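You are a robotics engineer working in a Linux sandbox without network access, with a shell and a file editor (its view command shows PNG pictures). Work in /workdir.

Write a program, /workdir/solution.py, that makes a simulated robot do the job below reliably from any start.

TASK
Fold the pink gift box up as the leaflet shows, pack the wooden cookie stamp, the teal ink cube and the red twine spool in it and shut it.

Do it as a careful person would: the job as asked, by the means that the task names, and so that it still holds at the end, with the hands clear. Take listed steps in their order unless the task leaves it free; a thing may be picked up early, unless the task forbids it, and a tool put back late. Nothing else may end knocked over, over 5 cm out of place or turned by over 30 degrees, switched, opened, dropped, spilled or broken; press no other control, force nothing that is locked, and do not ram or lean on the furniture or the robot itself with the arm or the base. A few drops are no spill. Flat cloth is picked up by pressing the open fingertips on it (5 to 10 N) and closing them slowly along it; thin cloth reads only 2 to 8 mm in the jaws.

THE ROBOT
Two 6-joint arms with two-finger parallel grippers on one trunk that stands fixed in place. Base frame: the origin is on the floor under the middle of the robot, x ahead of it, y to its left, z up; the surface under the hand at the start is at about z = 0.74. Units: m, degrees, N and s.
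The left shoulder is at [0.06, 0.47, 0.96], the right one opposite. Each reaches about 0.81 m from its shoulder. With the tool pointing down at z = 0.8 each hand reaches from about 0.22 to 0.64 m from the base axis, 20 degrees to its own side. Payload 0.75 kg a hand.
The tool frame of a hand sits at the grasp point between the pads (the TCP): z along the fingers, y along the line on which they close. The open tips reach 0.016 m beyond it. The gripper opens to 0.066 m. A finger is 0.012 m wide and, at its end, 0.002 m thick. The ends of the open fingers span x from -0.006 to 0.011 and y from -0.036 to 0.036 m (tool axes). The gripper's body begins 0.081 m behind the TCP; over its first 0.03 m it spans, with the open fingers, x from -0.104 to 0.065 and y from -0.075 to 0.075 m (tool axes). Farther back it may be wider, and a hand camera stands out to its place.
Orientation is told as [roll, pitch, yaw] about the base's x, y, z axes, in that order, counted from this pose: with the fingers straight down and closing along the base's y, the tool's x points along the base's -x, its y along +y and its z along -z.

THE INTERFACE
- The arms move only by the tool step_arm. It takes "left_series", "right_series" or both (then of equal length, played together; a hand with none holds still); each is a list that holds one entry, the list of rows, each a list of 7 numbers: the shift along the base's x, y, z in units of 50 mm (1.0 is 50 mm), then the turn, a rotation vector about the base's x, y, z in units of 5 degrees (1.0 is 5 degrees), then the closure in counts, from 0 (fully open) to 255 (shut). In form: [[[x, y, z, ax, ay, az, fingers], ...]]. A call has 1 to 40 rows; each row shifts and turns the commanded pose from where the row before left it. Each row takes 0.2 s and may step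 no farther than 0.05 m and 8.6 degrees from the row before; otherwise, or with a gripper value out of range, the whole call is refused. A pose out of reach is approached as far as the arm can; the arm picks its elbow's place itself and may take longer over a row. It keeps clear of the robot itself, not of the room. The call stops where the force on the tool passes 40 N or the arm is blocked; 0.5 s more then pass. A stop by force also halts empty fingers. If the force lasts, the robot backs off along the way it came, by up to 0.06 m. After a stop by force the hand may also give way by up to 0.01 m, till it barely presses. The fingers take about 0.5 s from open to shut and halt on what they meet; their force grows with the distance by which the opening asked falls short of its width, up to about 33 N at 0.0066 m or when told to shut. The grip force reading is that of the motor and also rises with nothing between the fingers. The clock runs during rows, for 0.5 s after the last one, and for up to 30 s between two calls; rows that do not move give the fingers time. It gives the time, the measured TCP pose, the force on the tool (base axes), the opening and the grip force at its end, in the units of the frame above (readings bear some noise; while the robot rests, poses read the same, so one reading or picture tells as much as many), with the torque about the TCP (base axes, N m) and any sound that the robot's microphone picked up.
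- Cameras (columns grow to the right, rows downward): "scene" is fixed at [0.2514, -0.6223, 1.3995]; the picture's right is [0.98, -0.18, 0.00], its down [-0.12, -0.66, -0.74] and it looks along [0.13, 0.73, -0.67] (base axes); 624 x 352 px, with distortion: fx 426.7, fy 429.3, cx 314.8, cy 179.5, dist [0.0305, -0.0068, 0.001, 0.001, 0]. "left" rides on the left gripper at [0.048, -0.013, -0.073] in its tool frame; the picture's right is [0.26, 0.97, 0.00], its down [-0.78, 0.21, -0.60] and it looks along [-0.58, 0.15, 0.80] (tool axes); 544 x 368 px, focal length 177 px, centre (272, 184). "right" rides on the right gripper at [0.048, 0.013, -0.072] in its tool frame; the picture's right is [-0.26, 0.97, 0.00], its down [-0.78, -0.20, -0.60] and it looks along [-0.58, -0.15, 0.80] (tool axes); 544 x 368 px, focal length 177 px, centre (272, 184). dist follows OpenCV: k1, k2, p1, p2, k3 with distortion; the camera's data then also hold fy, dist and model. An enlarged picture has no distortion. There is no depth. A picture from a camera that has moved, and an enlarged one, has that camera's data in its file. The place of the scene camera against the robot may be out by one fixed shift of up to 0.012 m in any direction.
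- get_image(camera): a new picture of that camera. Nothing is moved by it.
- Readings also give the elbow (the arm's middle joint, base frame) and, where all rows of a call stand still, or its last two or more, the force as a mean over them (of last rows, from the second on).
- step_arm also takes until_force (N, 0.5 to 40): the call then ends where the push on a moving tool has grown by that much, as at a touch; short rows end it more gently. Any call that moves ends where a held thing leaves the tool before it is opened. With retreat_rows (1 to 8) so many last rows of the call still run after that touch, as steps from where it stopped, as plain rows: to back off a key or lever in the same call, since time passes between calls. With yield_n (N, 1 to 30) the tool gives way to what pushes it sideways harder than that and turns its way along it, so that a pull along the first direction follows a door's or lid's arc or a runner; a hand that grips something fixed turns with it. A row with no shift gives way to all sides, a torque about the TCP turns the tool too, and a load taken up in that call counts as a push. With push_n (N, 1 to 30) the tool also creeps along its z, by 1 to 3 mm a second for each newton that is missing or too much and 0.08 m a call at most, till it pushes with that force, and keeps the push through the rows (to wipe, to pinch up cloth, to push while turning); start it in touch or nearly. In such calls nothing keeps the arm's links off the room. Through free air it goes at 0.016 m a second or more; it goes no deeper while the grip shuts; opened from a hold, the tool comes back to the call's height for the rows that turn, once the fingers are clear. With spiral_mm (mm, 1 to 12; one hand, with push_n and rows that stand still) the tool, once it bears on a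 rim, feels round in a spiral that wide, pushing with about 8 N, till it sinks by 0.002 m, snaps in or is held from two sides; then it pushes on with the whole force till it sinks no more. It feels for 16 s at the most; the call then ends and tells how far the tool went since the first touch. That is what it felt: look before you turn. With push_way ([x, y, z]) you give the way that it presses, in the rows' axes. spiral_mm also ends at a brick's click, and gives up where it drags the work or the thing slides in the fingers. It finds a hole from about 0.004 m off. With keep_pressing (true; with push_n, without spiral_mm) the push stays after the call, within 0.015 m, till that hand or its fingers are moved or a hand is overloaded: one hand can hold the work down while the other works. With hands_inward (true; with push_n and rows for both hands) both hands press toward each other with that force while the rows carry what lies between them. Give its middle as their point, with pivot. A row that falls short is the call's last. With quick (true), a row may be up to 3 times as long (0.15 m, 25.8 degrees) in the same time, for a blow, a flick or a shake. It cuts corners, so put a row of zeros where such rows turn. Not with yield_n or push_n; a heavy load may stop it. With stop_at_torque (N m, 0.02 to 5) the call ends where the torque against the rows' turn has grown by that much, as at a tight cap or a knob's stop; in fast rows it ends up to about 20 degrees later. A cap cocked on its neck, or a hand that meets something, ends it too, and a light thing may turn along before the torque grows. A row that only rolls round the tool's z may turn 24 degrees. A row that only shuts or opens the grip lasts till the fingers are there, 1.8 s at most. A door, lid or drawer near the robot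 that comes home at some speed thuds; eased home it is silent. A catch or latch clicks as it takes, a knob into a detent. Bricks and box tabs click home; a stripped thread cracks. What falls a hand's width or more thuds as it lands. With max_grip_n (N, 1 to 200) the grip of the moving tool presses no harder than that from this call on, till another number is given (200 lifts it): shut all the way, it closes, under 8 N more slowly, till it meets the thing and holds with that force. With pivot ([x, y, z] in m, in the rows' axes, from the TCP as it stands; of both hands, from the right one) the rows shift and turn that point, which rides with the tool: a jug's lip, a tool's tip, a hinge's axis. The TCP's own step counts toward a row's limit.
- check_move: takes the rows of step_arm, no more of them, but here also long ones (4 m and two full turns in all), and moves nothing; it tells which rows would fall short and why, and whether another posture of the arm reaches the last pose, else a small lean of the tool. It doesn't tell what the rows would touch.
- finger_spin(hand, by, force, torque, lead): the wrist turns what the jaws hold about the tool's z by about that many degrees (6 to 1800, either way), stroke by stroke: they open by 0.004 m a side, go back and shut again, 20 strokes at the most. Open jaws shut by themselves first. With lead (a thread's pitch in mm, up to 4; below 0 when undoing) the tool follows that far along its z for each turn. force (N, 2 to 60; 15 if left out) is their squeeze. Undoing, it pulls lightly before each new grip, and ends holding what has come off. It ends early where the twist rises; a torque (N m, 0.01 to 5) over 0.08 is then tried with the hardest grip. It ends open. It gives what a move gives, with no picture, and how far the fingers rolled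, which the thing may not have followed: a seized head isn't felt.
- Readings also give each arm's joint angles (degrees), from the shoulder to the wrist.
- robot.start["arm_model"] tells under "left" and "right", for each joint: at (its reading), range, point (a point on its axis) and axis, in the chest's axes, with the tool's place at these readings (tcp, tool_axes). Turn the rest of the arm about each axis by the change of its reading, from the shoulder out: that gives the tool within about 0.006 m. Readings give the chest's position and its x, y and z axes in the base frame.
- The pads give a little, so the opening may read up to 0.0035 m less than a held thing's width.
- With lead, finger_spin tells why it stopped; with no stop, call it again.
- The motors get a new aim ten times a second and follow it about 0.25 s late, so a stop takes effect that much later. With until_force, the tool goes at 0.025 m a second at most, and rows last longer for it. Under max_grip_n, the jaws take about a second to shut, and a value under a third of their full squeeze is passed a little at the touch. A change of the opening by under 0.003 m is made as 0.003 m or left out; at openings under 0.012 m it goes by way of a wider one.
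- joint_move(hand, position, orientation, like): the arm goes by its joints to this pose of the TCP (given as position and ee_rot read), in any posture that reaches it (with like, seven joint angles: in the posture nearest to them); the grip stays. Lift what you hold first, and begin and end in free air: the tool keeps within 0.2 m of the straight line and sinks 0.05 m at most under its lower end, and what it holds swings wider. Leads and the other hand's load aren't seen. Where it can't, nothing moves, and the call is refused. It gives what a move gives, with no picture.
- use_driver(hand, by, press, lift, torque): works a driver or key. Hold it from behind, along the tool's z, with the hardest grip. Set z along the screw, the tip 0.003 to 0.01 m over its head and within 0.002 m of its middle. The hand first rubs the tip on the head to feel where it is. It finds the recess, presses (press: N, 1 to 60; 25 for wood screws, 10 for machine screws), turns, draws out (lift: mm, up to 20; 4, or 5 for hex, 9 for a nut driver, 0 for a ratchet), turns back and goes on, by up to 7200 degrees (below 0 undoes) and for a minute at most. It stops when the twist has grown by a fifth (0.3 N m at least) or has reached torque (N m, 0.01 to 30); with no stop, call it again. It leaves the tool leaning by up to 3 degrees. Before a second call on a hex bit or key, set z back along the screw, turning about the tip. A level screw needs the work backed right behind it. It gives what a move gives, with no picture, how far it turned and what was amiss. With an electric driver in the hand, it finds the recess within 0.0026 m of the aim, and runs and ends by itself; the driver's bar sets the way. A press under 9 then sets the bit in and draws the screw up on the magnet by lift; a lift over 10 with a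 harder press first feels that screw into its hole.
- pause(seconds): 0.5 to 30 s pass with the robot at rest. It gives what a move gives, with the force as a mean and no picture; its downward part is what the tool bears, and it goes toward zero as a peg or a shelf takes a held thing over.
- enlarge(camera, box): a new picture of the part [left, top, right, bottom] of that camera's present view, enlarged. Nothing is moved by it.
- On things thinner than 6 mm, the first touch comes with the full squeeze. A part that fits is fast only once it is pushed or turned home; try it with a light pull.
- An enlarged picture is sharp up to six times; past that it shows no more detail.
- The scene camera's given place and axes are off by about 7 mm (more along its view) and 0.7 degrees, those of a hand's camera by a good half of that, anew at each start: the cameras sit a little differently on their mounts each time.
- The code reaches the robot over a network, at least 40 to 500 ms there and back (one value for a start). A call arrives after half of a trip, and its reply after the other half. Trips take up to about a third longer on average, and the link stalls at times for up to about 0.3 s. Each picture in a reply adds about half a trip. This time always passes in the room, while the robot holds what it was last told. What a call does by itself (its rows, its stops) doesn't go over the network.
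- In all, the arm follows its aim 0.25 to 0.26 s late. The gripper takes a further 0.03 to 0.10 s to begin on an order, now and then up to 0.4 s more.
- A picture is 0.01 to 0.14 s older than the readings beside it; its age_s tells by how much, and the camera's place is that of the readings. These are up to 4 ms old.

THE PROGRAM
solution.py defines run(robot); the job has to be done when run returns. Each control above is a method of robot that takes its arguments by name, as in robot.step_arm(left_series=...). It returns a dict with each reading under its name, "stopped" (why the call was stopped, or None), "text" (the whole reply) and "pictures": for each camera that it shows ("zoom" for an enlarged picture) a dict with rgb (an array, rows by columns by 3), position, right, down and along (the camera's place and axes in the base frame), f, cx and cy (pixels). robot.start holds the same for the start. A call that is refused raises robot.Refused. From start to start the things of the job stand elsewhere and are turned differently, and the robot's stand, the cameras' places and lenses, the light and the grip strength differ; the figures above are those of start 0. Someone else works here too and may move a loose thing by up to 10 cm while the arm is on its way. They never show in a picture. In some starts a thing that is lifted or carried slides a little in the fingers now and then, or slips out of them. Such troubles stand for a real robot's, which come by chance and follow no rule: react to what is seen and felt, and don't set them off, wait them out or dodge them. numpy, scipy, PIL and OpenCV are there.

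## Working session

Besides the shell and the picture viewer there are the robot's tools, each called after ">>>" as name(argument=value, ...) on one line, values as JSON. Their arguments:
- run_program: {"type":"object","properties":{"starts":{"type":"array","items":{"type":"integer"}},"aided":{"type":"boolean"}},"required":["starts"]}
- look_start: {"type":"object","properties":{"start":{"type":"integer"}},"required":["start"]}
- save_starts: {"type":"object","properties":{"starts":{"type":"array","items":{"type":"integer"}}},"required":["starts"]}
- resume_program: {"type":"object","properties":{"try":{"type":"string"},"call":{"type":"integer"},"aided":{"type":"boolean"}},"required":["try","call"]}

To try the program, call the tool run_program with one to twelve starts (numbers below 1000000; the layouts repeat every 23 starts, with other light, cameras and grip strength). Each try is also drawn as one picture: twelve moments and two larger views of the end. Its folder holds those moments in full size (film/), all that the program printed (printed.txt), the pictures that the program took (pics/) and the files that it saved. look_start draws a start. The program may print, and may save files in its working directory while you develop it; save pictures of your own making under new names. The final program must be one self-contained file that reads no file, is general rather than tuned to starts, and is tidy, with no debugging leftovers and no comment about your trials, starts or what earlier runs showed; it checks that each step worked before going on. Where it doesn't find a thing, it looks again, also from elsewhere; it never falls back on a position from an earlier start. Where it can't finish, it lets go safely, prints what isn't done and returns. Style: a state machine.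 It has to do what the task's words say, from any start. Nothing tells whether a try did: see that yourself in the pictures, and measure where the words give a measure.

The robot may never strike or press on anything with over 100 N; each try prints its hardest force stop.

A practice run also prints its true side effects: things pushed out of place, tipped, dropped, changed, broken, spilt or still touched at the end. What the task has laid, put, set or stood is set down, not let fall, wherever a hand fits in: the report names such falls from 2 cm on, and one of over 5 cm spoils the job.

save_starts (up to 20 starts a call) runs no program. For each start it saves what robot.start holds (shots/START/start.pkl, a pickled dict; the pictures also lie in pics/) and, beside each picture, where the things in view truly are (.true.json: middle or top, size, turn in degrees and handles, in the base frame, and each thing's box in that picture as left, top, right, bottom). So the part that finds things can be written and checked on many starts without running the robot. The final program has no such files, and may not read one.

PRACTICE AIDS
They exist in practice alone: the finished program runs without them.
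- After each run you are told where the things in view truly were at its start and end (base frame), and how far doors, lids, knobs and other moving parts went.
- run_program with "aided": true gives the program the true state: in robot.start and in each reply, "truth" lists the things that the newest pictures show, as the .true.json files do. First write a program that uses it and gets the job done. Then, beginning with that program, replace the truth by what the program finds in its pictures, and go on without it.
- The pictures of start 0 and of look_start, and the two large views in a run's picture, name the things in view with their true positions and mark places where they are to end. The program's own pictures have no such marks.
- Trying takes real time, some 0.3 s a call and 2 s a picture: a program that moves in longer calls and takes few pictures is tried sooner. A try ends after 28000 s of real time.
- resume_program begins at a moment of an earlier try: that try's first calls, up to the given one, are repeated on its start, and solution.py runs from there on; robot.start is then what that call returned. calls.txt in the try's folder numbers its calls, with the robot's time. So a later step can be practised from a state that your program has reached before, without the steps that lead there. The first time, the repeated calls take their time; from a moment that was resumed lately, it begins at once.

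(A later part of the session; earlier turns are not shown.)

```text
shut_lid: a hand was stopped on its way
The box is packed and shut.
[737 1437s] end, real 2142s

start 58: the program ran to its end; ended at 1543 s after 798 calls; force stops 0; side effects: wooden cookie stamp was let fall 5 cm into its place; picture: runs/089_start58/film.png
truly, at the start (base frame, m): pink gift box middle [0.322, 0.173, 0.741], turned -59.0 degrees; wooden cookie stamp middle [0.501, -0.157, 0.753], turned 132.0 degrees; pink gift box inside top [0.325, 0.175, 0.743], turned -59.0 degrees; teal ink cube middle [0.446, -0.207, 0.753], turned 132.0 degrees; red twine spool middle [0.39, -0.257, 0.753], turned 132.0 degrees; pink gift box back wall middle [0.399, 0.22, 0.741], turned to -0.0 degrees (shut 90.0, open 0.0); pink gift box right back ear middle [0.458, 0.12, 0.741], turned to 0.0 degrees (shut 90.0, open 0.0); pink gift box right outer wall middle [0.387, 0.066, 0.741], turned to -0.0 degrees (shut 90.0, open 0.0); narrow kit tray middle [0.446, -0.207, 0.745], turned 132.0 degrees; pink gift box right wall top middle [0.405, 0.036, 0.741], turned to 0.0 degrees (shut 90.0, open 0.0); pink gift box lid middle [0.475, 0.266, 0.741], turned to -0.0 degrees (shut 90.0, open 0.0); pink gift box front wall middle [0.245, 0.126, 0.741], turned to 0.0 degrees (shut 90.0, open 0.0); pink gift box right lid wing middle [0.53, 0.177, 0.741], turned to 0.0 degrees (shut 90.0, open 0.0); pink gift box right front ear middle [0.306, 0.027, 0.741], turned to -0.0 degrees (shut 90.0, open 0.0); pink gift box right inner wall middle [0.423, 0.007, 0.741], turned to 0.0 degrees (shut 90.0, open 0.0); pink gift box left back ear middle [0.337, 0.318, 0.741], turned to 0.0 degrees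 (shut 90.0, open 0.0)
truly, at the end (base frame, m): pink gift box right wall top middle [0.392, 0.311, 0.805], turned to 83.6 degrees (shut 90.0, open 0.0); pink gift box right lid wing middle [0.389, 0.298, 0.779], turned to 103.3 degrees (shut 90.0, open 0.0); pink gift box right outer wall middle [0.393, 0.315, 0.773], turned to 89.6 degrees (shut 90.0, open 0.0); pink gift box right inner wall middle [0.391, 0.308, 0.774], turned to 95.7 degrees (shut 90.0, open 0.0); pink gift box lid middle [0.375, 0.223, 0.802], turned to 91.5 degrees (shut 90.0, open 0.0); pink gift box back wall middle [0.318, 0.234, 0.773], turned to 90.8 degrees (shut 90.0, open 0.0); narrow kit tray middle [0.457, -0.196, 0.745], turned 131.0 degrees; pink gift box front wall middle [0.434, 0.212, 0.773], turned to 89.4 degrees (shut 90.0, open 0.0); pink gift box left wall top middle [0.358, 0.134, 0.805], turned to 82.1 degrees (shut 90.0, open 0.0); pink gift box left inner wall middle [0.359, 0.138, 0.774], turned to 97.2 degrees (shut 90.0, open 0.0); pink gift box left outer wall middle [0.358, 0.131, 0.773], turned to 89.6 degrees (shut 90.0, open 0.0)
truly, parts that move: pink gift box back wall turns from 90 (shut) to 0 (open) degrees: -0 at the start, -0 to 91.2 on the way, 90.8 at the end; pink gift box right back ear turns from 90 (shut) to 0 (open) degrees: 0 at the start, -1.7 to 151.6 on the way, 89.5 at the end; pink gift box right outer wall turns from 90 (shut) to 0 (open) degrees: -0 at the start, -0 to 90.4 on the way, 89.6 at the end; pink gift box right wall top turns from 90 (shut) to 0 (open) degrees: 0 at the start, -0.3 to 99.6 on the way, 83.6 at the end; pink gift box lid turns from 90 (shut) to 0 (open) degrees: -0 at the start, -4.9 to 91.5 on the way, 91.5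 at the end; pink gift box front wall turns from 90 (shut) to 0 (open) degrees: 0 at the start, 0 to 153.9 on the way, 89.4 at the end; pink gift box right lid wing turns from 90 (shut) to 0 (open) degrees: 0 at the start, 0 to 172 on the way, 103.3 at the end; pink gift box right front ear turns from 90 (shut) to 0 (open) degrees: -0 at the start, -49.8 to 147.8 on the way, 89.5 at the end
fault: drop teal ink cube 5 14 tilt 70
fault: drop red twine spool 5 16 tilt 70
fault: drop wooden cookie stamp 17 20 tilt 0
The box is packed and shut.
[798 1542s] end, real 2206s

start 59: the program ran to its end; ended at 2028 s after 923 calls; force stops 0; side effects: none; picture: runs/089_start59/film.png
truly, at the start (base frame, m): pink gift box middle [0.37, 0.134, 0.741], turned -61.0 degrees; wooden cookie stamp middle [0.403, -0.183, 0.753], turned -64.0 degrees; pink gift box inside top [0.373, 0.136, 0.743], turned -61.0 degrees; teal ink cube middle [0.471, -0.15, 0.753], turned -64.0 degrees; red twine spool middle [0.538, -0.118, 0.753], turned -64.0 degrees; pink gift box front wall middle [0.291, 0.09, 0.741], turned to 0.0 degrees (shut 90.0, open 0.0); pink gift box left outer wall middle [0.309, 0.243, 0.741], turned to -0.0 degrees (shut 90.0, open 0.0); pink gift box left front ear middle [0.235, 0.192, 0.741], turned to -0.0 degrees (shut 90.0, open 0.0); pink gift box left wall top middle [0.292, 0.274, 0.741], turned to 0.0 degrees (shut 90.0, open 0.0); pink gift box back wall middle [0.449, 0.179, 0.741], turned to -0.0 degrees (shut 90.0, open 0.0); pink gift box left back ear middle [0.391, 0.279, 0.741], turned to 0.0 degrees (shut 90.0, open 0.0); pink gift box left inner wall middle [0.275, 0.304, 0.741], turned to 0.0 degrees (shut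 90.0, open 0.0); pink gift box right front ear middle [0.349, -0.011, 0.741], turned to -0.0 degrees (shut 90.0, open 0.0); pink gift box right outer wall middle [0.431, 0.025, 0.741], turned to -0.0 degrees (shut 90.0, open 0.0); pink gift box right back ear middle [0.504, 0.076, 0.741], turned to 0.0 degrees (shut 90.0, open 0.0); pink gift box right wall top middle [0.448, -0.005, 0.741], turned to 0.0 degrees (shut 90.0, open 0.0)
truly, at the end (base frame, m): pink gift box right wall top middle [0.377, 0.308, 0.805], turned to 83.9 degrees (shut 90.0, open 0.0); pink gift box right lid wing middle [0.374, 0.295, 0.779], turned to 103.2 degrees (shut 90.0, open 0.0); pink gift box right outer wall middle [0.378, 0.311, 0.773], turned to 89.6 degrees (shut 90.0, open 0.0); pink gift box right inner wall middle [0.376, 0.304, 0.774], turned to 95.4 degrees (shut 90.0, open 0.0); pink gift box lid middle [0.359, 0.219, 0.802], turned to 91.5 degrees (shut 90.0, open 0.0); pink gift box back wall middle [0.303, 0.23, 0.773], turned to 90.8 degrees (shut 90.0, open 0.0); pink gift box front wall middle [0.418, 0.208, 0.773], turned to 89.6 degrees (shut 90.0, open 0.0); pink gift box left wall top middle [0.343, 0.131, 0.805], turned to 81.4 degrees (shut 90.0, open 0.0); narrow kit tray middle [0.47, -0.15, 0.745], turned -64.0 degrees; pink gift box left inner wall middle [0.344, 0.134, 0.775], turned to 97.8 degrees (shut 90.0, open 0.0); pink gift box left outer wall middle [0.342, 0.127, 0.773], turned to 89.6 degrees (shut 90.0, open 0.0)
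truly, parts that move: pink gift box front wall turns from 90 (shut) to 0 (open) degrees: 0 at the start, 0 to 153.9 on the way, 89.6 at the end; pink gift box left outer wall turns from 90 (shut) to 0 (open) degrees: -0 at the start, -0.2 to 90.4 on the way, 89.6 at the end; pink gift box left front ear turns from 90 (shut) to 0 (open) degrees: -0 at the start, -50 to 142.8 on the way, 89.5 at the end; pink gift box left wall top turns from 90 (shut) to 0 (open) degrees: 0 at the start, 0 to 99 on the way, 81.4 at the end; pink gift box back wall turns from 90 (shut) to 0 (open) degrees: -0 at the start, -0 to 91.2 on the way, 90.8 at the end; pink gift box left back ear turns from 90 (shut) to 0 (open) degrees: 0 at the start, -1.3 to 155.3 on the way, 89.5 at the end; pink gift box left inner wall turns from 90 (shut) to 0 (open) degrees: 0 at the start, 0 to 101.7 on the way, 97.8 at the end; pink gift box right front ear turns from 90 (shut) to 0 (open) degrees: -0 at the start, -50 to 151 on the way, 89.5 at the end
fault: drop teal ink cube 9 15 tilt 35
fault: drop teal ink cube 3 17 tilt 60
fault: drop red twine spool 4 16 tilt 0
fault: drop red twine spool 1 13 tilt 70
fault: drop wooden cookie stamp 3 18 tilt 0
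fault: drop wooden cookie stamp 8 18 tilt 0
The box is packed and shut.
[923 2027s] end, real 2649s

start 60: the program ran to its end; ended at 3561 s after 1314 calls; force stops 0; side effects: none; picture: runs/089_start60/film.png
truly, at the start (base frame, m): pink gift box middle [0.318, 0.168, 0.741], turned -100.0 degrees; wooden cookie stamp middle [0.483, -0.255, 0.753], turned 5.0 degrees; pink gift box inside top [0.322, 0.167, 0.743], turned -100.0 degrees; teal ink cube middle [0.477, -0.18, 0.753], turned 5.0 degrees; red twine spool middle [0.471, -0.105, 0.753], turned 5.0 degrees; pink gift box right outer wall middle [0.296, 0.045, 0.741], turned to -0.0 degrees (shut 90.0, open 0.0); pink gift box back wall middle [0.407, 0.152, 0.741], turned to -0.0 degrees (shut 90.0, open 0.0); pink gift box right back ear middle [0.385, 0.038, 0.741], turned to 0.0 degrees (shut 90.0, open 0.0); pink gift box right wall top middle [0.29, 0.011, 0.741], turned to 0.0 degrees (shut 90.0, open 0.0); pink gift box front wall middle [0.229, 0.184, 0.741], turned to 0.0 degrees (shut 90.0, open 0.0); pink gift box right front ear middle [0.21, 0.069, 0.741], turned to -0.0 degrees (shut 90.0, open 0.0); pink gift box right inner wall middle [0.284, -0.023, 0.741], turned to 0.0 degrees (shut 90.0, open 0.0); pink gift box lid middle [0.495, 0.136, 0.741], turned to -0.0 degrees (shut 90.0, open 0.0); pink gift box left outer wall middle [0.34, 0.291, 0.741], turned to -0.0 degrees (shut 90.0, open 0.0); pink gift box right lid wing middle [0.477, 0.032, 0.741], turned to 0.0 degrees (shut 90.0, open 0.0); pink gift box left back ear middle [0.426, 0.267, 0.741], turned to 0.0 degrees (shut 90.0, open 0.0)
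truly, at the end (base frame, m): pink gift box middle [0.366, 0.223, 0.741], turned 87.0 degrees; wooden cookie stamp middle [0.483, -0.255, 0.753], turned 5.0 degrees; pink gift box inside top [0.362, 0.223, 0.743], turned 87.0 degrees; teal ink cube middle [0.337, 0.196, 0.752], turned -93.0 degrees; red twine spool middle [0.344, 0.256, 0.762], turned 104.0 degrees; pink gift box right lid wing middle [0.315, 0.331, 0.863], turned to 0.5 degrees (shut 90.0, open 0.0); pink gift box tuck flap middle [0.31, 0.226, 0.947], turned to -1.2 degrees (shut 90.0, open 0.0); pink gift box lid middle [0.309, 0.226, 0.862], turned to 1.4 degrees (shut 90.0, open 0.0); pink gift box right wall top middle [0.371, 0.313, 0.805], turned to 81.5 degrees (shut 90.0, open 0.0); pink gift box right back ear middle [0.338, 0.315, 0.772], turned to 89.5 degrees (shut 90.0, open 0.0); pink gift box right outer wall middle [0.371, 0.316, 0.773], turned to 89.6 degrees (shut 90.0, open 0.0); pink gift box right inner wall middle [0.371, 0.309, 0.775], turned to 97.8 degrees (shut 90.0, open 0.0); pink gift box back wall middle [0.307, 0.226, 0.773], turned to 90.0 degrees (shut 90.0, open 0.0); pink gift box left lid wing middle [0.304, 0.121, 0.863], turned to 3.0 degrees (shut 90.0, open 0.0); pink gift box front wall middle [0.426, 0.22, 0.773], turned to 89.4 degrees (shut 90.0, open 0.0); pink gift box left wall top middle [0.361, 0.133, 0.805], turned to 80.9 degrees (shut 90.0, open 0.0)
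truly, parts that move: pink gift box right outer wall turns from 90 (shut) to 0 (open) degrees: -0 at the start, -0.2 to 90.4 on the way, 89.6 at the end; pink gift box back wall turns from 90 (shut) to 0 (open) degrees: -0 at the start, -0 to 90 on the way, 90 at the end; pink gift box right back ear turns from 90 (shut) to 0 (open) degrees: 0 at the start, -0.4 to 147.3 on the way, 89.5 at the end; pink gift box right wall top turns from 90 (shut) to 0 (open) degrees: 0 at the start, -0.4 to 99.6 on the way, 81.5 at the end; pink gift box front wall turns from 90 (shut) to 0 (open) degrees: 0 at the start, 0 to 154.6 on the way, 89.4 at the end; pink gift box right front ear turns from 90 (shut) to 0 (open) degrees: -0 at the start, -52.3 to 144.4 on the way, 89.5 at the end; pink gift box right inner wall turns from 90 (shut) to 0 (open) degrees: 0 at the start, 0 to 105.3 on the way, 97.8 at the end; pink gift box lid turns from 90 (shut) to 0 (open) degrees: -0 at the start, -0.1 to 9.1 on the way, 1.4 at the end
fault: drop teal ink cube 5 15 tilt 0
fault: drop red twine spool 1 13 tilt 70
next_item: the red twine spool is not to be seen
next_item: the red twine spool is not to be seen
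next_item: the red twine spool is not to be seen
next_item: the red twine spool is not to be seen
next_item: the red twine spool is not to be seen
Not done: the step next_item and those after it.
[1314 3561s] end, real 3797s

start 61: the program ran to its end; ended at 1782 s after 694 calls; force stops 0; side effects: kit ink was dropped, not set down; teal ink cube was let fall 7 cm into its place; picture: runs/089_start61/film.png
truly, at the start (base frame, m): pink gift box middle [0.334, 0.184, 0.741], turned -103.0 degrees; wooden cookie stamp middle [0.543, -0.126, 0.753], turned 92.0 degrees; pink gift box inside top [0.338, 0.183, 0.743], turned -103.0 degrees; teal ink cube middle [0.468, -0.129, 0.753], turned 92.0 degrees; red twine spool middle [0.393, -0.131, 0.753], turned 92.0 degrees; pink gift box back wall middle [0.423, 0.164, 0.741], turned to -0.0 degrees (shut 90.0, open 0.0); pink gift box left back ear middle [0.447, 0.278, 0.741], turned to 0.0 degrees (shut 90.0, open 0.0); pink gift box left outer wall middle [0.362, 0.306, 0.741], turned to -0.0 degrees (shut 90.0, open 0.0); pink gift box front wall middle [0.246, 0.204, 0.741], turned to 0.0 degrees (shut 90.0, open 0.0); pink gift box right back ear middle [0.396, 0.051, 0.741], turned to 0.0 degrees (shut 90.0, open 0.0); pink gift box right outer wall middle [0.307, 0.062, 0.741], turned to -0.0 degrees (shut 90.0, open 0.0); pink gift box lid middle [0.509, 0.145, 0.741], turned to -0.0 degrees (shut 90.0, open 0.0); pink gift box left wall top middle [0.369, 0.34, 0.741], turned to 0.0 degrees (shut 90.0, open 0.0); pink gift box right inner wall middle [0.292, -0.005, 0.741], turned to 0.0 degrees (shut 90.0, open 0.0); pink gift box left front ear middle [0.273, 0.317, 0.741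], turned to -0.0 degrees (shut 90.0, open 0.0); pink gift box left lid wing middle [0.533, 0.248, 0.741], turned to 0.0 degrees (shut 90.0, open 0.0)
truly, at the end (base frame, m): pink gift box middle [0.36, 0.221, 0.741], turned 81.0 degrees; wooden cookie stamp middle [0.543, -0.126, 0.753], turned 92.0 degrees; teal ink cube middle [0.374, 0.096, 0.757], turned -38.0 degrees; red twine spool middle [0.393, -0.131, 0.753], turned 92.0 degrees; pink gift box right lid wing middle [0.319, 0.334, 0.863], turned to 0.8 degrees (shut 90.0, open 0.0); pink gift box tuck flap middle [0.302, 0.23, 0.947], turned to 0.8 degrees (shut 90.0, open 0.0); pink gift box lid middle [0.301, 0.23, 0.862], turned to 0.0 degrees (shut 90.0, open 0.0); pink gift box right wall top middle [0.374, 0.31, 0.805], turned to 81.1 degrees (shut 90.0, open 0.0); pink gift box right outer wall middle [0.375, 0.313, 0.773], turned to 89.6 degrees (shut 90.0, open 0.0); pink gift box back wall middle [0.302, 0.23, 0.773], turned to 89.8 degrees (shut 90.0, open 0.0); pink gift box left lid wing middle [0.284, 0.126, 0.863], turned to -1.3 degrees (shut 90.0, open 0.0); pink gift box front wall middle [0.418, 0.211, 0.773], turned to 90.6 degrees (shut 90.0, open 0.0); pink gift box left inner wall middle [0.346, 0.135, 0.775], turned to 98.7 degrees (shut 90.0, open 0.0); narrow kit tray middle [0.468, -0.129, 0.745], turned 92.0 degrees; pink gift box left outer wall middle [0.345, 0.128, 0.773], turned to 89.6 degrees (shut 90.0, open 0.0)
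truly, parts that move: pink gift box back wall turns from 90 (shut) to 0 (open) degrees: -0 at the start, -0 to 89.8 on the way, 89.8 at the end; pink gift box left back ear turns from 90 (shut) to 0 (open) degrees: 0 at the start, -2 to 158.8 on the way, 89.5 at the end; pink gift box left outer wall turns from 90 (shut) to 0 (open) degrees: -0 at the start, -3.4 to 90.5 on the way, 89.6 at the end; pink gift box front wall turns from 90 (shut) to 0 (open) degrees: 0 at the start, 0 to 153.9 on the way, 90.6 at the end; pink gift box right back ear turns from 90 (shut) to 0 (open) degrees: 0 at the start, -2.1 to 158.8 on the way, 89.5 at the end; pink gift box right outer wall turns from 90 (shut) to 0 (open) degrees: -0 at the start, -0 to 90.5 on the way, 89.6 at the end; pink gift box lid turns from 90 (shut) to 0 (open) degrees: -0 at the start, -0.3 to 11.8 on the way, 0 at the end; pink gift box left wall top turns from 90 (shut) to 0 (open) degrees: 0 at the start, -0.5 to 99.5 on the way, 80.6 at the end
fault: drop teal ink cube 5 12 tilt 0
fault: drop teal ink cube 10 15 tilt 0
fetch_item: the right hand does not reach [0.39 0.09 0.83]
fetch_item: the right hand does not reach [0.38 0.1  0.83]
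fetch_item: the right hand does not reach [0.4  0.09 0.83]
fetch_item: the right hand does not reach [0.4  0.09 0.83]
fetch_item: the right hand does not reach [0.4  0.09 0.83]
Not done: the step fetch_item and those after it.
[694 1781s] end, real 2227s

start 62: the program ran to its end; ended at 1647 s after 787 calls; force stops 0; side effects: none; picture: runs/089_start62/film.png
truly, at the start (base frame, m): pink gift box middle [0.382, 0.183, 0.741], turned -91.0 degrees; wooden cookie stamp middle [0.462, -0.18, 0.753], turned 105.0 degrees; pink gift box inside top [0.386, 0.183, 0.743], turned -91.0 degrees; teal ink cube middle [0.389, -0.199, 0.753], turned 105.0 degrees; red twine spool middle [0.317, -0.219, 0.753], turned 105.0 degrees; pink gift box right front ear middle [0.292, 0.068, 0.741], turned to -0.0 degrees (shut 90.0, open 0.0); pink gift box right outer wall middle [0.381, 0.058, 0.741], turned to -0.0 degrees (shut 90.0, open 0.0); pink gift box front wall middle [0.292, 0.184, 0.741], turned to 0.0 degrees (shut 90.0, open 0.0); pink gift box right wall top middle [0.38, 0.023, 0.741], turned to 0.0 degrees (shut 90.0, open 0.0); narrow kit tray middle [0.389, -0.199, 0.745], turned 105.0 degrees; pink gift box right inner wall middle [0.38, -0.011, 0.741], turned to 0.0 degrees (shut 90.0, open 0.0); pink gift box right back ear middle [0.47, 0.066, 0.741], turned to 0.0 degrees (shut 90.0, open 0.0); pink gift box back wall middle [0.473, 0.182, 0.741], turned to -0.0 degrees (shut 90.0, open 0.0); pink gift box left front ear middle [0.294, 0.3, 0.741], turned to -0.0 degrees (shut 90.0, open 0.0); pink gift box left outer wall middle [0.383, 0.308, 0.741], turned to -0.0 degrees (shut 90.0, open 0.0); pink gift box right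 lid wing middle [0.561, 0.076, 0.741], turned to 0.0 degrees (shut 90.0, open 0.0)
truly, at the end (base frame, m): pink gift box right wall top middle [0.383, 0.316, 0.805], turned to 80.6 degrees (shut 90.0, open 0.0); pink gift box right lid wing middle [0.38, 0.303, 0.779], turned to 103.3 degrees (shut 90.0, open 0.0); pink gift box right outer wall middle [0.383, 0.32, 0.773], turned to 89.6 degrees (shut 90.0, open 0.0); pink gift box lid middle [0.372, 0.227, 0.802], turned to 91.4 degrees (shut 90.0, open 0.0); pink gift box back wall middle [0.314, 0.234, 0.773], turned to 90.9 degrees (shut 90.0, open 0.0); narrow kit tray middle [0.389, -0.199, 0.745], turned 105.0 degrees; pink gift box front wall middle [0.431, 0.22, 0.773], turned to 89.4 degrees (shut 90.0, open 0.0); pink gift box left wall top middle [0.362, 0.137, 0.805], turned to 84.2 degrees (shut 90.0, open 0.0); pink gift box left inner wall middle [0.362, 0.141, 0.774], turned to 95.1 degrees (shut 90.0, open 0.0); pink gift box left outer wall middle [0.362, 0.134, 0.773], turned to 89.6 degrees (shut 90.0, open 0.0)
truly, parts that move: pink gift box right front ear turns from 90 (shut) to 0 (open) degrees: -0 at the start, -52.9 to 147.9 on the way, 89.5 at the end; pink gift box right outer wall turns from 90 (shut) to 0 (open) degrees: -0 at the start, -0 to 90.5 on the way, 89.6 at the end; pink gift box front wall turns from 90 (shut) to 0 (open) degrees: 0 at the start, 0 to 154.8 on the way, 89.4 at the end; pink gift box right wall top turns from 90 (shut) to 0 (open) degrees: 0 at the start, -0.3 to 99.6 on the way, 80.6 at the end; pink gift box right inner wall turns from 90 (shut) to 0 (open) degrees: 0 at the start, 0 to 114 on the way, 98.7 at the end; pink gift box right back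 ear turns from 90 (shut) to 0 (open) degrees: 0 at the start, -1.2 to 154.6 on the way, 89.5 at the end; pink gift box back wall turns from 90 (shut) to 0 (open) degrees: -0 at the start, -0.1 to 91.2 on the way, 90.9 at the end; pink gift box left front ear turns from 90 (shut) to 0 (open) degrees: -0 at the start, -52.9 to 137.9 on the way, 89.5 at the end
fault: drop teal ink cube 9 14 tilt 0
fault: drop red twine spool 11 14 tilt 35
fault: drop wooden cookie stamp 11 16 tilt 0
The box is packed and shut.
[787 1646s] end, real 2290s

start 64: the program ran to its end; ended at 2940 s after 1174 calls; force stops 0; side effects: kit ink was dropped, not set down; wooden cookie stamp was let fall 5 cm into its place; teal ink cube was let fall 9 cm into its place; picture: runs/089_start64/film.png
truly, at the start (base frame, m): pink gift box middle [0.351, 0.095, 0.741], turned -51.0 degrees; wooden cookie stamp middle [0.299, -0.249, 0.753], turned -143.0 degrees; pink gift box inside top [0.355, 0.098, 0.743], turned -51.0 degrees; teal ink cube middle [0.343, -0.31, 0.753], turned -143.0 degrees; red twine spool middle [0.388, -0.37, 0.753], turned -143.0 degrees; pink gift box front wall middle [0.281, 0.039, 0.741], turned to 0.0 degrees (shut 90.0, open 0.0); pink gift box right outer wall middle [0.429, -0.002, 0.741], turned to -0.0 degrees (shut 90.0, open 0.0); pink gift box right front ear middle [0.354, -0.051, 0.741], turned to -0.0 degrees (shut 90.0, open 0.0); pink gift box back wall middle [0.422, 0.152, 0.741], turned to -0.0 degrees (shut 90.0, open 0.0); pink gift box right wall top middle [0.451, -0.03, 0.741], turned to 0.0 degrees (shut 90.0, open 0.0); pink gift box right back ear middle [0.494, 0.06, 0.741], turned to 0.0 degrees (shut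 90.0, open 0.0); pink gift box left front ear middle [0.209, 0.131, 0.741], turned to -0.0 degrees (shut 90.0, open 0.0); pink gift box left outer wall middle [0.273, 0.193, 0.741], turned to -0.0 degrees (shut 90.0, open 0.0); pink gift box right inner wall middle [0.473, -0.056, 0.741], turned to 0.0 degrees (shut 90.0, open 0.0); pink gift box left back ear middle [0.349, 0.242, 0.741], turned to 0.0 degrees (shut 90.0, open 0.0); pink gift box left wall top middle [0.252, 0.22, 0.741], turned to 0.0 degrees (shut 90.0, open 0.0)
truly, at the end (base frame, m): pink gift box middle [0.373, 0.216, 0.741], turned 79.0 degrees; pink gift box right wall top middle [0.391, 0.304, 0.805], turned to 80.1 degrees (shut 90.0, open 0.0); narrow kit tray middle [0.343, -0.31, 0.745], turned -143.0 degrees; pink gift box right outer wall middle [0.392, 0.308, 0.773], turned to 89.6 degrees (shut 90.0, open 0.0); pink gift box right inner wall middle [0.39, 0.301, 0.775], turned to 99.1 degrees (shut 90.0, open 0.0); pink gift box lid middle [0.373, 0.216, 0.802], turned to 91.5 degrees (shut 90.0, open 0.0); pink gift box back wall middle [0.316, 0.227, 0.773], turned to 90.8 degrees (shut 90.0, open 0.0); pink gift box front wall middle [0.431, 0.204, 0.773], turned to 89.4 degrees (shut 90.0, open 0.0); pink gift box left wall top middle [0.356, 0.127, 0.805], turned to 80.9 degrees (shut 90.0, open 0.0); pink gift box left inner wall middle [0.356, 0.131, 0.775], turned to 98.4 degrees (shut 90.0, open 0.0); pink gift box left outer wall middle [0.355, 0.124, 0.773], turned to 89.6 degrees (shut 90.0, open 0.0)
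truly, parts that move: pink gift box front wall turns from 90 (shut) to 0 (open) degrees: 0 at the start, 0 to 153.9 on the way, 89.4 at the end; pink gift box right outer wall turns from 90 (shut) to 0 (open) degrees: -0 at the start, -3.4 to 90.5 on the way, 89.6 at the end; pink gift box right front ear turns from 90 (shut) to 0 (open) degrees: -0 at the start, -50.1 to 151.9 on the way, 89.5 at the end; pink gift box back wall turns from 90 (shut) to 0 (open) degrees: -0 at the start, -0 to 91.2 on the way, 90.8 at the end; pink gift box right wall top turns from 90 (shut) to 0 (open) degrees: 0 at the start, -0.3 to 99.4 on the way, 80.1 at the end; pink gift box right back ear turns from 90 (shut) to 0 (open) degrees: 0 at the start, -1.6 to 159.5 on the way, 89.5 at the end; pink gift box left front ear turns from 90 (shut) to 0 (open) degrees: -0 at the start, -50.1 to 141 on the way, 89.5 at the end; pink gift box left outer wall turns from 90 (shut) to 0 (open) degrees: -0 at the start, -1.8 to 90.4 on the way, 89.6 at the end
fault: drop teal ink cube 14 15 tilt 35
fault: drop red twine spool 2 14 tilt 70
next_item: the red twine spool is not to be seen
next_item: the red twine spool is not to be seen
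next_item: the red twine spool is not to be seen
next_item: the red twine spool is not to be seen
next_item: the red twine spool is not to be seen
[1174 2939s] end, real 3556s

start 65: the program ran to its end; ended at 3247 s after 1278 calls; force stops 0; side effects: kit ink on the floor; kit ink was dropped, not set down; picture: runs/089_start65/film.png
truly, at the start (base frame, m): pink gift box middle [0.345, 0.252, 0.741], turned -66.0 degrees; wooden cookie stamp middle [0.499, -0.162, 0.753], turned 89.0 degrees; pink gift box inside top [0.348, 0.253, 0.743], turned -66.0 degrees; teal ink cube middle [0.424, -0.161, 0.753], turned 89.0 degrees; red twine spool middle [0.349, -0.16, 0.753], turned 89.0 degrees; pink gift box right front ear middle [0.31, 0.109, 0.741], turned to -0.0 degrees (shut 90.0, open 0.0); pink gift box front wall middle [0.262, 0.215, 0.741], turned to 0.0 degrees (shut 90.0, open 0.0); pink gift box right outer wall middle [0.395, 0.138, 0.741], turned to -0.0 degrees (shut 90.0, open 0.0); pink gift box right wall top middle [0.41, 0.106, 0.741], turned to 0.0 degrees (shut 90.0, open 0.0); pink gift box right inner wall middle [0.424, 0.074, 0.741], turned to 0.0 degrees (shut 90.0, open 0.0); pink gift box right back ear middle [0.473, 0.182, 0.741], turned to 0.0 degrees (shut 90.0, open 0.0); pink gift box back wall middle [0.427, 0.289, 0.741], turned to -0.0 degrees (shut 90.0, open 0.0); narrow kit tray middle [0.424, -0.161, 0.745], turned 89.0 degrees; pink gift box left front ear middle [0.216, 0.322, 0.741], turned to -0.0 degrees (shut 90.0, open 0.0); pink gift box left outer wall middle [0.294, 0.366, 0.741], turned to -0.0 degrees (shut 90.0, open 0.0); pink gift box left wall top middle [0.279, 0.398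, 0.741], turned to 0.0 degrees (shut 90.0, open 0.0)
truly, at the end (base frame, m): pink gift box middle [0.359, 0.228, 0.741], turned 83.0 degrees; wooden cookie stamp middle [0.499, -0.162, 0.753], turned 89.0 degrees; pink gift box inside top [0.355, 0.229, 0.743], turned 83.0 degrees; red twine spool middle [0.349, -0.16, 0.753], turned 89.0 degrees; pink gift box right lid wing middle [0.312, 0.34, 0.863], turned to 0.6 degrees (shut 90.0, open 0.0); pink gift box tuck flap middle [0.3, 0.235, 0.947], turned to 0.8 degrees (shut 90.0, open 0.0); pink gift box lid middle [0.3, 0.235, 0.862], turned to -0.2 degrees (shut 90.0, open 0.0); pink gift box right wall top middle [0.37, 0.318, 0.805], turned to 80.1 degrees (shut 90.0, open 0.0); pink gift box right back ear middle [0.337, 0.322, 0.772], turned to 89.5 degrees (shut 90.0, open 0.0); pink gift box right inner wall middle [0.369, 0.314, 0.775], turned to 99.1 degrees (shut 90.0, open 0.0); pink gift box back wall middle [0.301, 0.235, 0.773], turned to 89.7 degrees (shut 90.0, open 0.0); pink gift box left lid wing middle [0.287, 0.131, 0.863], turned to -2.6 degrees (shut 90.0, open 0.0); narrow kit tray middle [0.424, -0.161, 0.745], turned 89.0 degrees; pink gift box front wall middle [0.418, 0.221, 0.773], turned to 89.3 degrees (shut 90.0, open 0.0); pink gift box left wall top middle [0.349, 0.139, 0.805], turned to 80.0 degrees (shut 90.0, open 0.0); pink gift box left inner wall middle [0.35, 0.142, 0.775], turned to 99.2 degrees (shut 90.0, open 0.0)
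truly, parts that move: pink gift box right front ear turns from 90 (shut) to 0 (open) degrees: -0 at the start, -55 to 141.3 on the way, 89.5 at the end; pink gift box front wall turns from 90 (shut) to 0 (open) degrees: 0 at the start, 0 to 155.4 on the way, 89.3 at the end; pink gift box right outer wall turns from 90 (shut) to 0 (open) degrees: -0 at the start, -1.4 to 90.4 on the way, 89.6 at the end; pink gift box right wall top turns from 90 (shut) to 0 (open) degrees: 0 at the start, -0.2 to 99.8 on the way, 80.1 at the end; pink gift box right inner wall turns from 90 (shut) to 0 (open) degrees: 0 at the start, 0 to 107.7 on the way, 99.1 at the end; pink gift box right back ear turns from 90 (shut) to 0 (open) degrees: 0 at the start, -0.2 to 153 on the way, 89.5 at the end; pink gift box back wall turns from 90 (shut) to 0 (open) degrees: -0 at the start, -0 to 89.7 on the way, 89.7 at the end; pink gift box left front ear turns from 90 (shut) to 0 (open) degrees: -0 at the start, -55 to 143.7 on the way, 89.5 at the end
fault: drop teal ink cube 1 14 tilt 50
next_item: the teal ink cube is not to be seen
next_item: the teal ink cube is not to be seen
next_item: the teal ink cube is not to be seen
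next_item: the teal ink cube is not to be seen
next_item: the teal ink cube is not to be seen
next_item: the teal ink cube is not to be seen
Not done: the step next_item and those after it.
[1278 3246s] end, real 3515s
```

```bash
cd /workdir; t(){ awk -v a=$2 -v b=$3 '/^\[[0-9]+ /{n=substr($1,2)+0} n>=a&&n<=b' runs/089_start$1/trace.txt | grep -v "~ [01]\|left the tool" | cut -c1-140; }; echo == 58; t 58 660 720 | tail -8; echo == 61; t 61 560 640 | tail -16;  echo == 60; t 60 560 680 | head -24; echo == 64; t 64 480 570 | head -22
```

```text
== 58
[668 1324s] stow_item
  cost 2.3 left [] post 0.00 (d0.45 pitch35 slack34) front/fing46@2:-5 lid/rail@2:-4 tuck/rail@4:-3
     674 stamp 0.00 blk 0.69 [374. 174. 761.] err 1 -0 yaw -9 tilt180
  cost 3.0 left [] post 0.00 (d0.47 pitch55 slack32) left inner/fing64@2:-7 left top/fing64@2:-7 front/fing46@2:-7
     left [387. 224.] post 0.00 (d0.47 pitch55 slack32) left inner/fing64@2:-7 left top/fing64@2:-7 front/fing46@2:-7
     691 stamp 0.00 blk 0.79 [385. 222. 761.] err -2 -1 yaw 0 tilt180
[691 1366s] crease_tuck
== 61
fetch_item: the right hand does not reach [0.4  0.09 0.83]
     603 cube 0.00 blk 0.21  MISSED [0.374, 0.096, 0.757] tilt90
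     607 cube 0.00 blk -0.02  MISSED [0.374, 0.096, 0.757] tilt90
     611 cube 0.50 blk 0.68 [382.  98. 776.] err 5 -2 yaw -1 tilt90
[611 1534s] fetch_item
  cost 4.7 right [] post 4.69 (d0.61 pitch85 slack-8) left wing/d405@2:9
fetch_item: the right hand does not reach [0.4  0.09 0.83]
     628 cube 0.00 blk 0.21  MISSED [0.374, 0.096, 0.757] tilt90
     632 cube 0.00 blk -0.09  MISSED [0.374, 0.096, 0.757] tilt90
     636 cube 0.50 blk 0.65 [382.  98. 776.] err 5 -2 yaw -1 tilt90
[636 1610s] fetch_item
  cost 4.7 right [] post 4.69 (d0.61 pitch85 slack-8) left wing/d405@2:9
fetch_item: the right hand does not reach [0.4  0.09 0.83]
     653 cube 0.00 blk 0.17  MISSED [0.374, 0.096, 0.757] tilt90
     657 cube 0.00 blk -0.02  MISSED [0.374, 0.096, 0.757] tilt90
     661 cube 0.50 blk 0.64 [384.  96. 776.] err 7 -4 yaw 5 tilt90
== 60
[572 1272s] stow_item
     578 spool 1.08 [311.  32. 761.] err 1 -1 yaw -14 tilt0
     left [337. 251.] post 0.11 (d0.54 pitch63 slack20) right inner/fing64@18:6 right top/fing64@18:6 base/fing10@17:10
fault: drop red twine spool 1 13 tilt 70
     594 spool 0.53 blk -0.01  MISSED [0.297, 0.029, 0.759] tilt90
     597 spool 0.77 blk 0.51 [297.  25. 761.] err -1 -3 yaw -8 tilt90
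[598 1327s] stow_item
     604 spool 0.72 blk 0.55 [297.  26. 761.] err -1 -1 yaw 43 tilt90
     left [336. 256.] post 0.32 (d0.56 pitch63 slack16) right inner/fing64@18:6 right top/fing64@18:6 base/fing10@17:10
     622 spool 0.55 blk 0.54  MISSED [0.34, 0.258, 0.762] tilt90
     625 spool 0.22 blk 0.48  MISSED [0.34, 0.258, 0.762] tilt90
     629 spool 0.17 blk 0.43  MISSED [0.34, 0.258, 0.762] tilt90
     634 spool 0.23 blk 0.41  MISSED [0.34, 0.258, 0.762] tilt90
     638 spool 0.53 blk 0.41  MISSED [0.34, 0.258, 0.762] tilt90
     642 spool 0.02 blk 0.50  MISSED [0.34, 0.258, 0.762] tilt90
     646 spool 0.42 blk 0.55  MISSED [0.34, 0.258, 0.762] tilt90
     650 spool 0.03 blk 0.49  MISSED [0.34, 0.258, 0.762] tilt90
     654 spool 0.42 blk 0.42  MISSED [0.34, 0.258, 0.762] tilt90
next_item: the red twine spool is not to be seen
     667 spool 0.18 blk 0.48  MISSED [0.34, 0.258, 0.762] tilt90
     671 spool 0.17 blk 0.51  MISSED [0.34, 0.258, 0.762] tilt90
     675 spool 0.23 blk 0.41  MISSED [0.34, 0.258, 0.762] tilt90
     679 spool 0.56 blk 0.40 [416. 160. 761.] err 77 -98 yaw -19 tilt90
[679 1562s] stow_item
== 64
[488 1065s] stow_item
     494 cube 0.94 blk 0.73 [328. 196. 761.] err -1 0 yaw -7 tilt0
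     left [333. 195.] post 0.00 (d0.48 pitch67 slack31) left inner/fing64@2:6 left top/fing64@2:6 tuck/cam@3:6
     510 cube 1.19 [337. 194. 761.] err -0 -0 yaw -2 tilt0
[510 1100s] fetch_item
     518 spool 1.05 [ 386. -369.  761.] err 1 2 yaw 20 tilt0
     right [300.  -5.] post 0.00 (d0.47 pitch21 slack29) 
[532 1156s] stow_item
     538 spool 1.08 [300.  -6. 761.] err 1 -1 yaw -12 tilt0
     left [340. 251.] post 0.22 (d0.55 pitch64 slack16) right inner/fing64@19:7 right top/fing64@19:7 base/fing10@18:10
fault: drop red twine spool 2 14 tilt 70
     555 spool 0.47 blk 0.46  MISSED [0.301, 0.013, 0.759] tilt90
     558 spool 0.62 blk 0.49 [301.  14. 761.] err -0 1 yaw 23 tilt90
[559 1212s] stow_item
     565 spool 0.63 blk 0.40 [298.  13. 761.] err -3 0 yaw 38 tilt90
     left [340. 251.] post 0.30 (d0.56 pitch68 slack18) right inner/fing64@19:7 right top/fing64@19:7 base/fing10@18:9
     581 spool 0.54 blk 0.50  MISSED [0.343, 0.249, 0.762] tilt90
     584 spool 0.34 blk 0.49  MISSED [0.343, 0.249, 0.762] tilt90
     588 spool 0.05 blk 0.54  MISSED [0.343, 0.249, 0.762] tilt90
     593 spool 0.33 blk 0.47  MISSED [0.343, 0.249, 0.762] tilt90
     597 spool 0.47 blk 0.50  MISSED [0.343, 0.249, 0.762] tilt90
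     601 spool 0.14 blk 0.53  MISSED [0.343, 0.249, 0.762] tilt90
```

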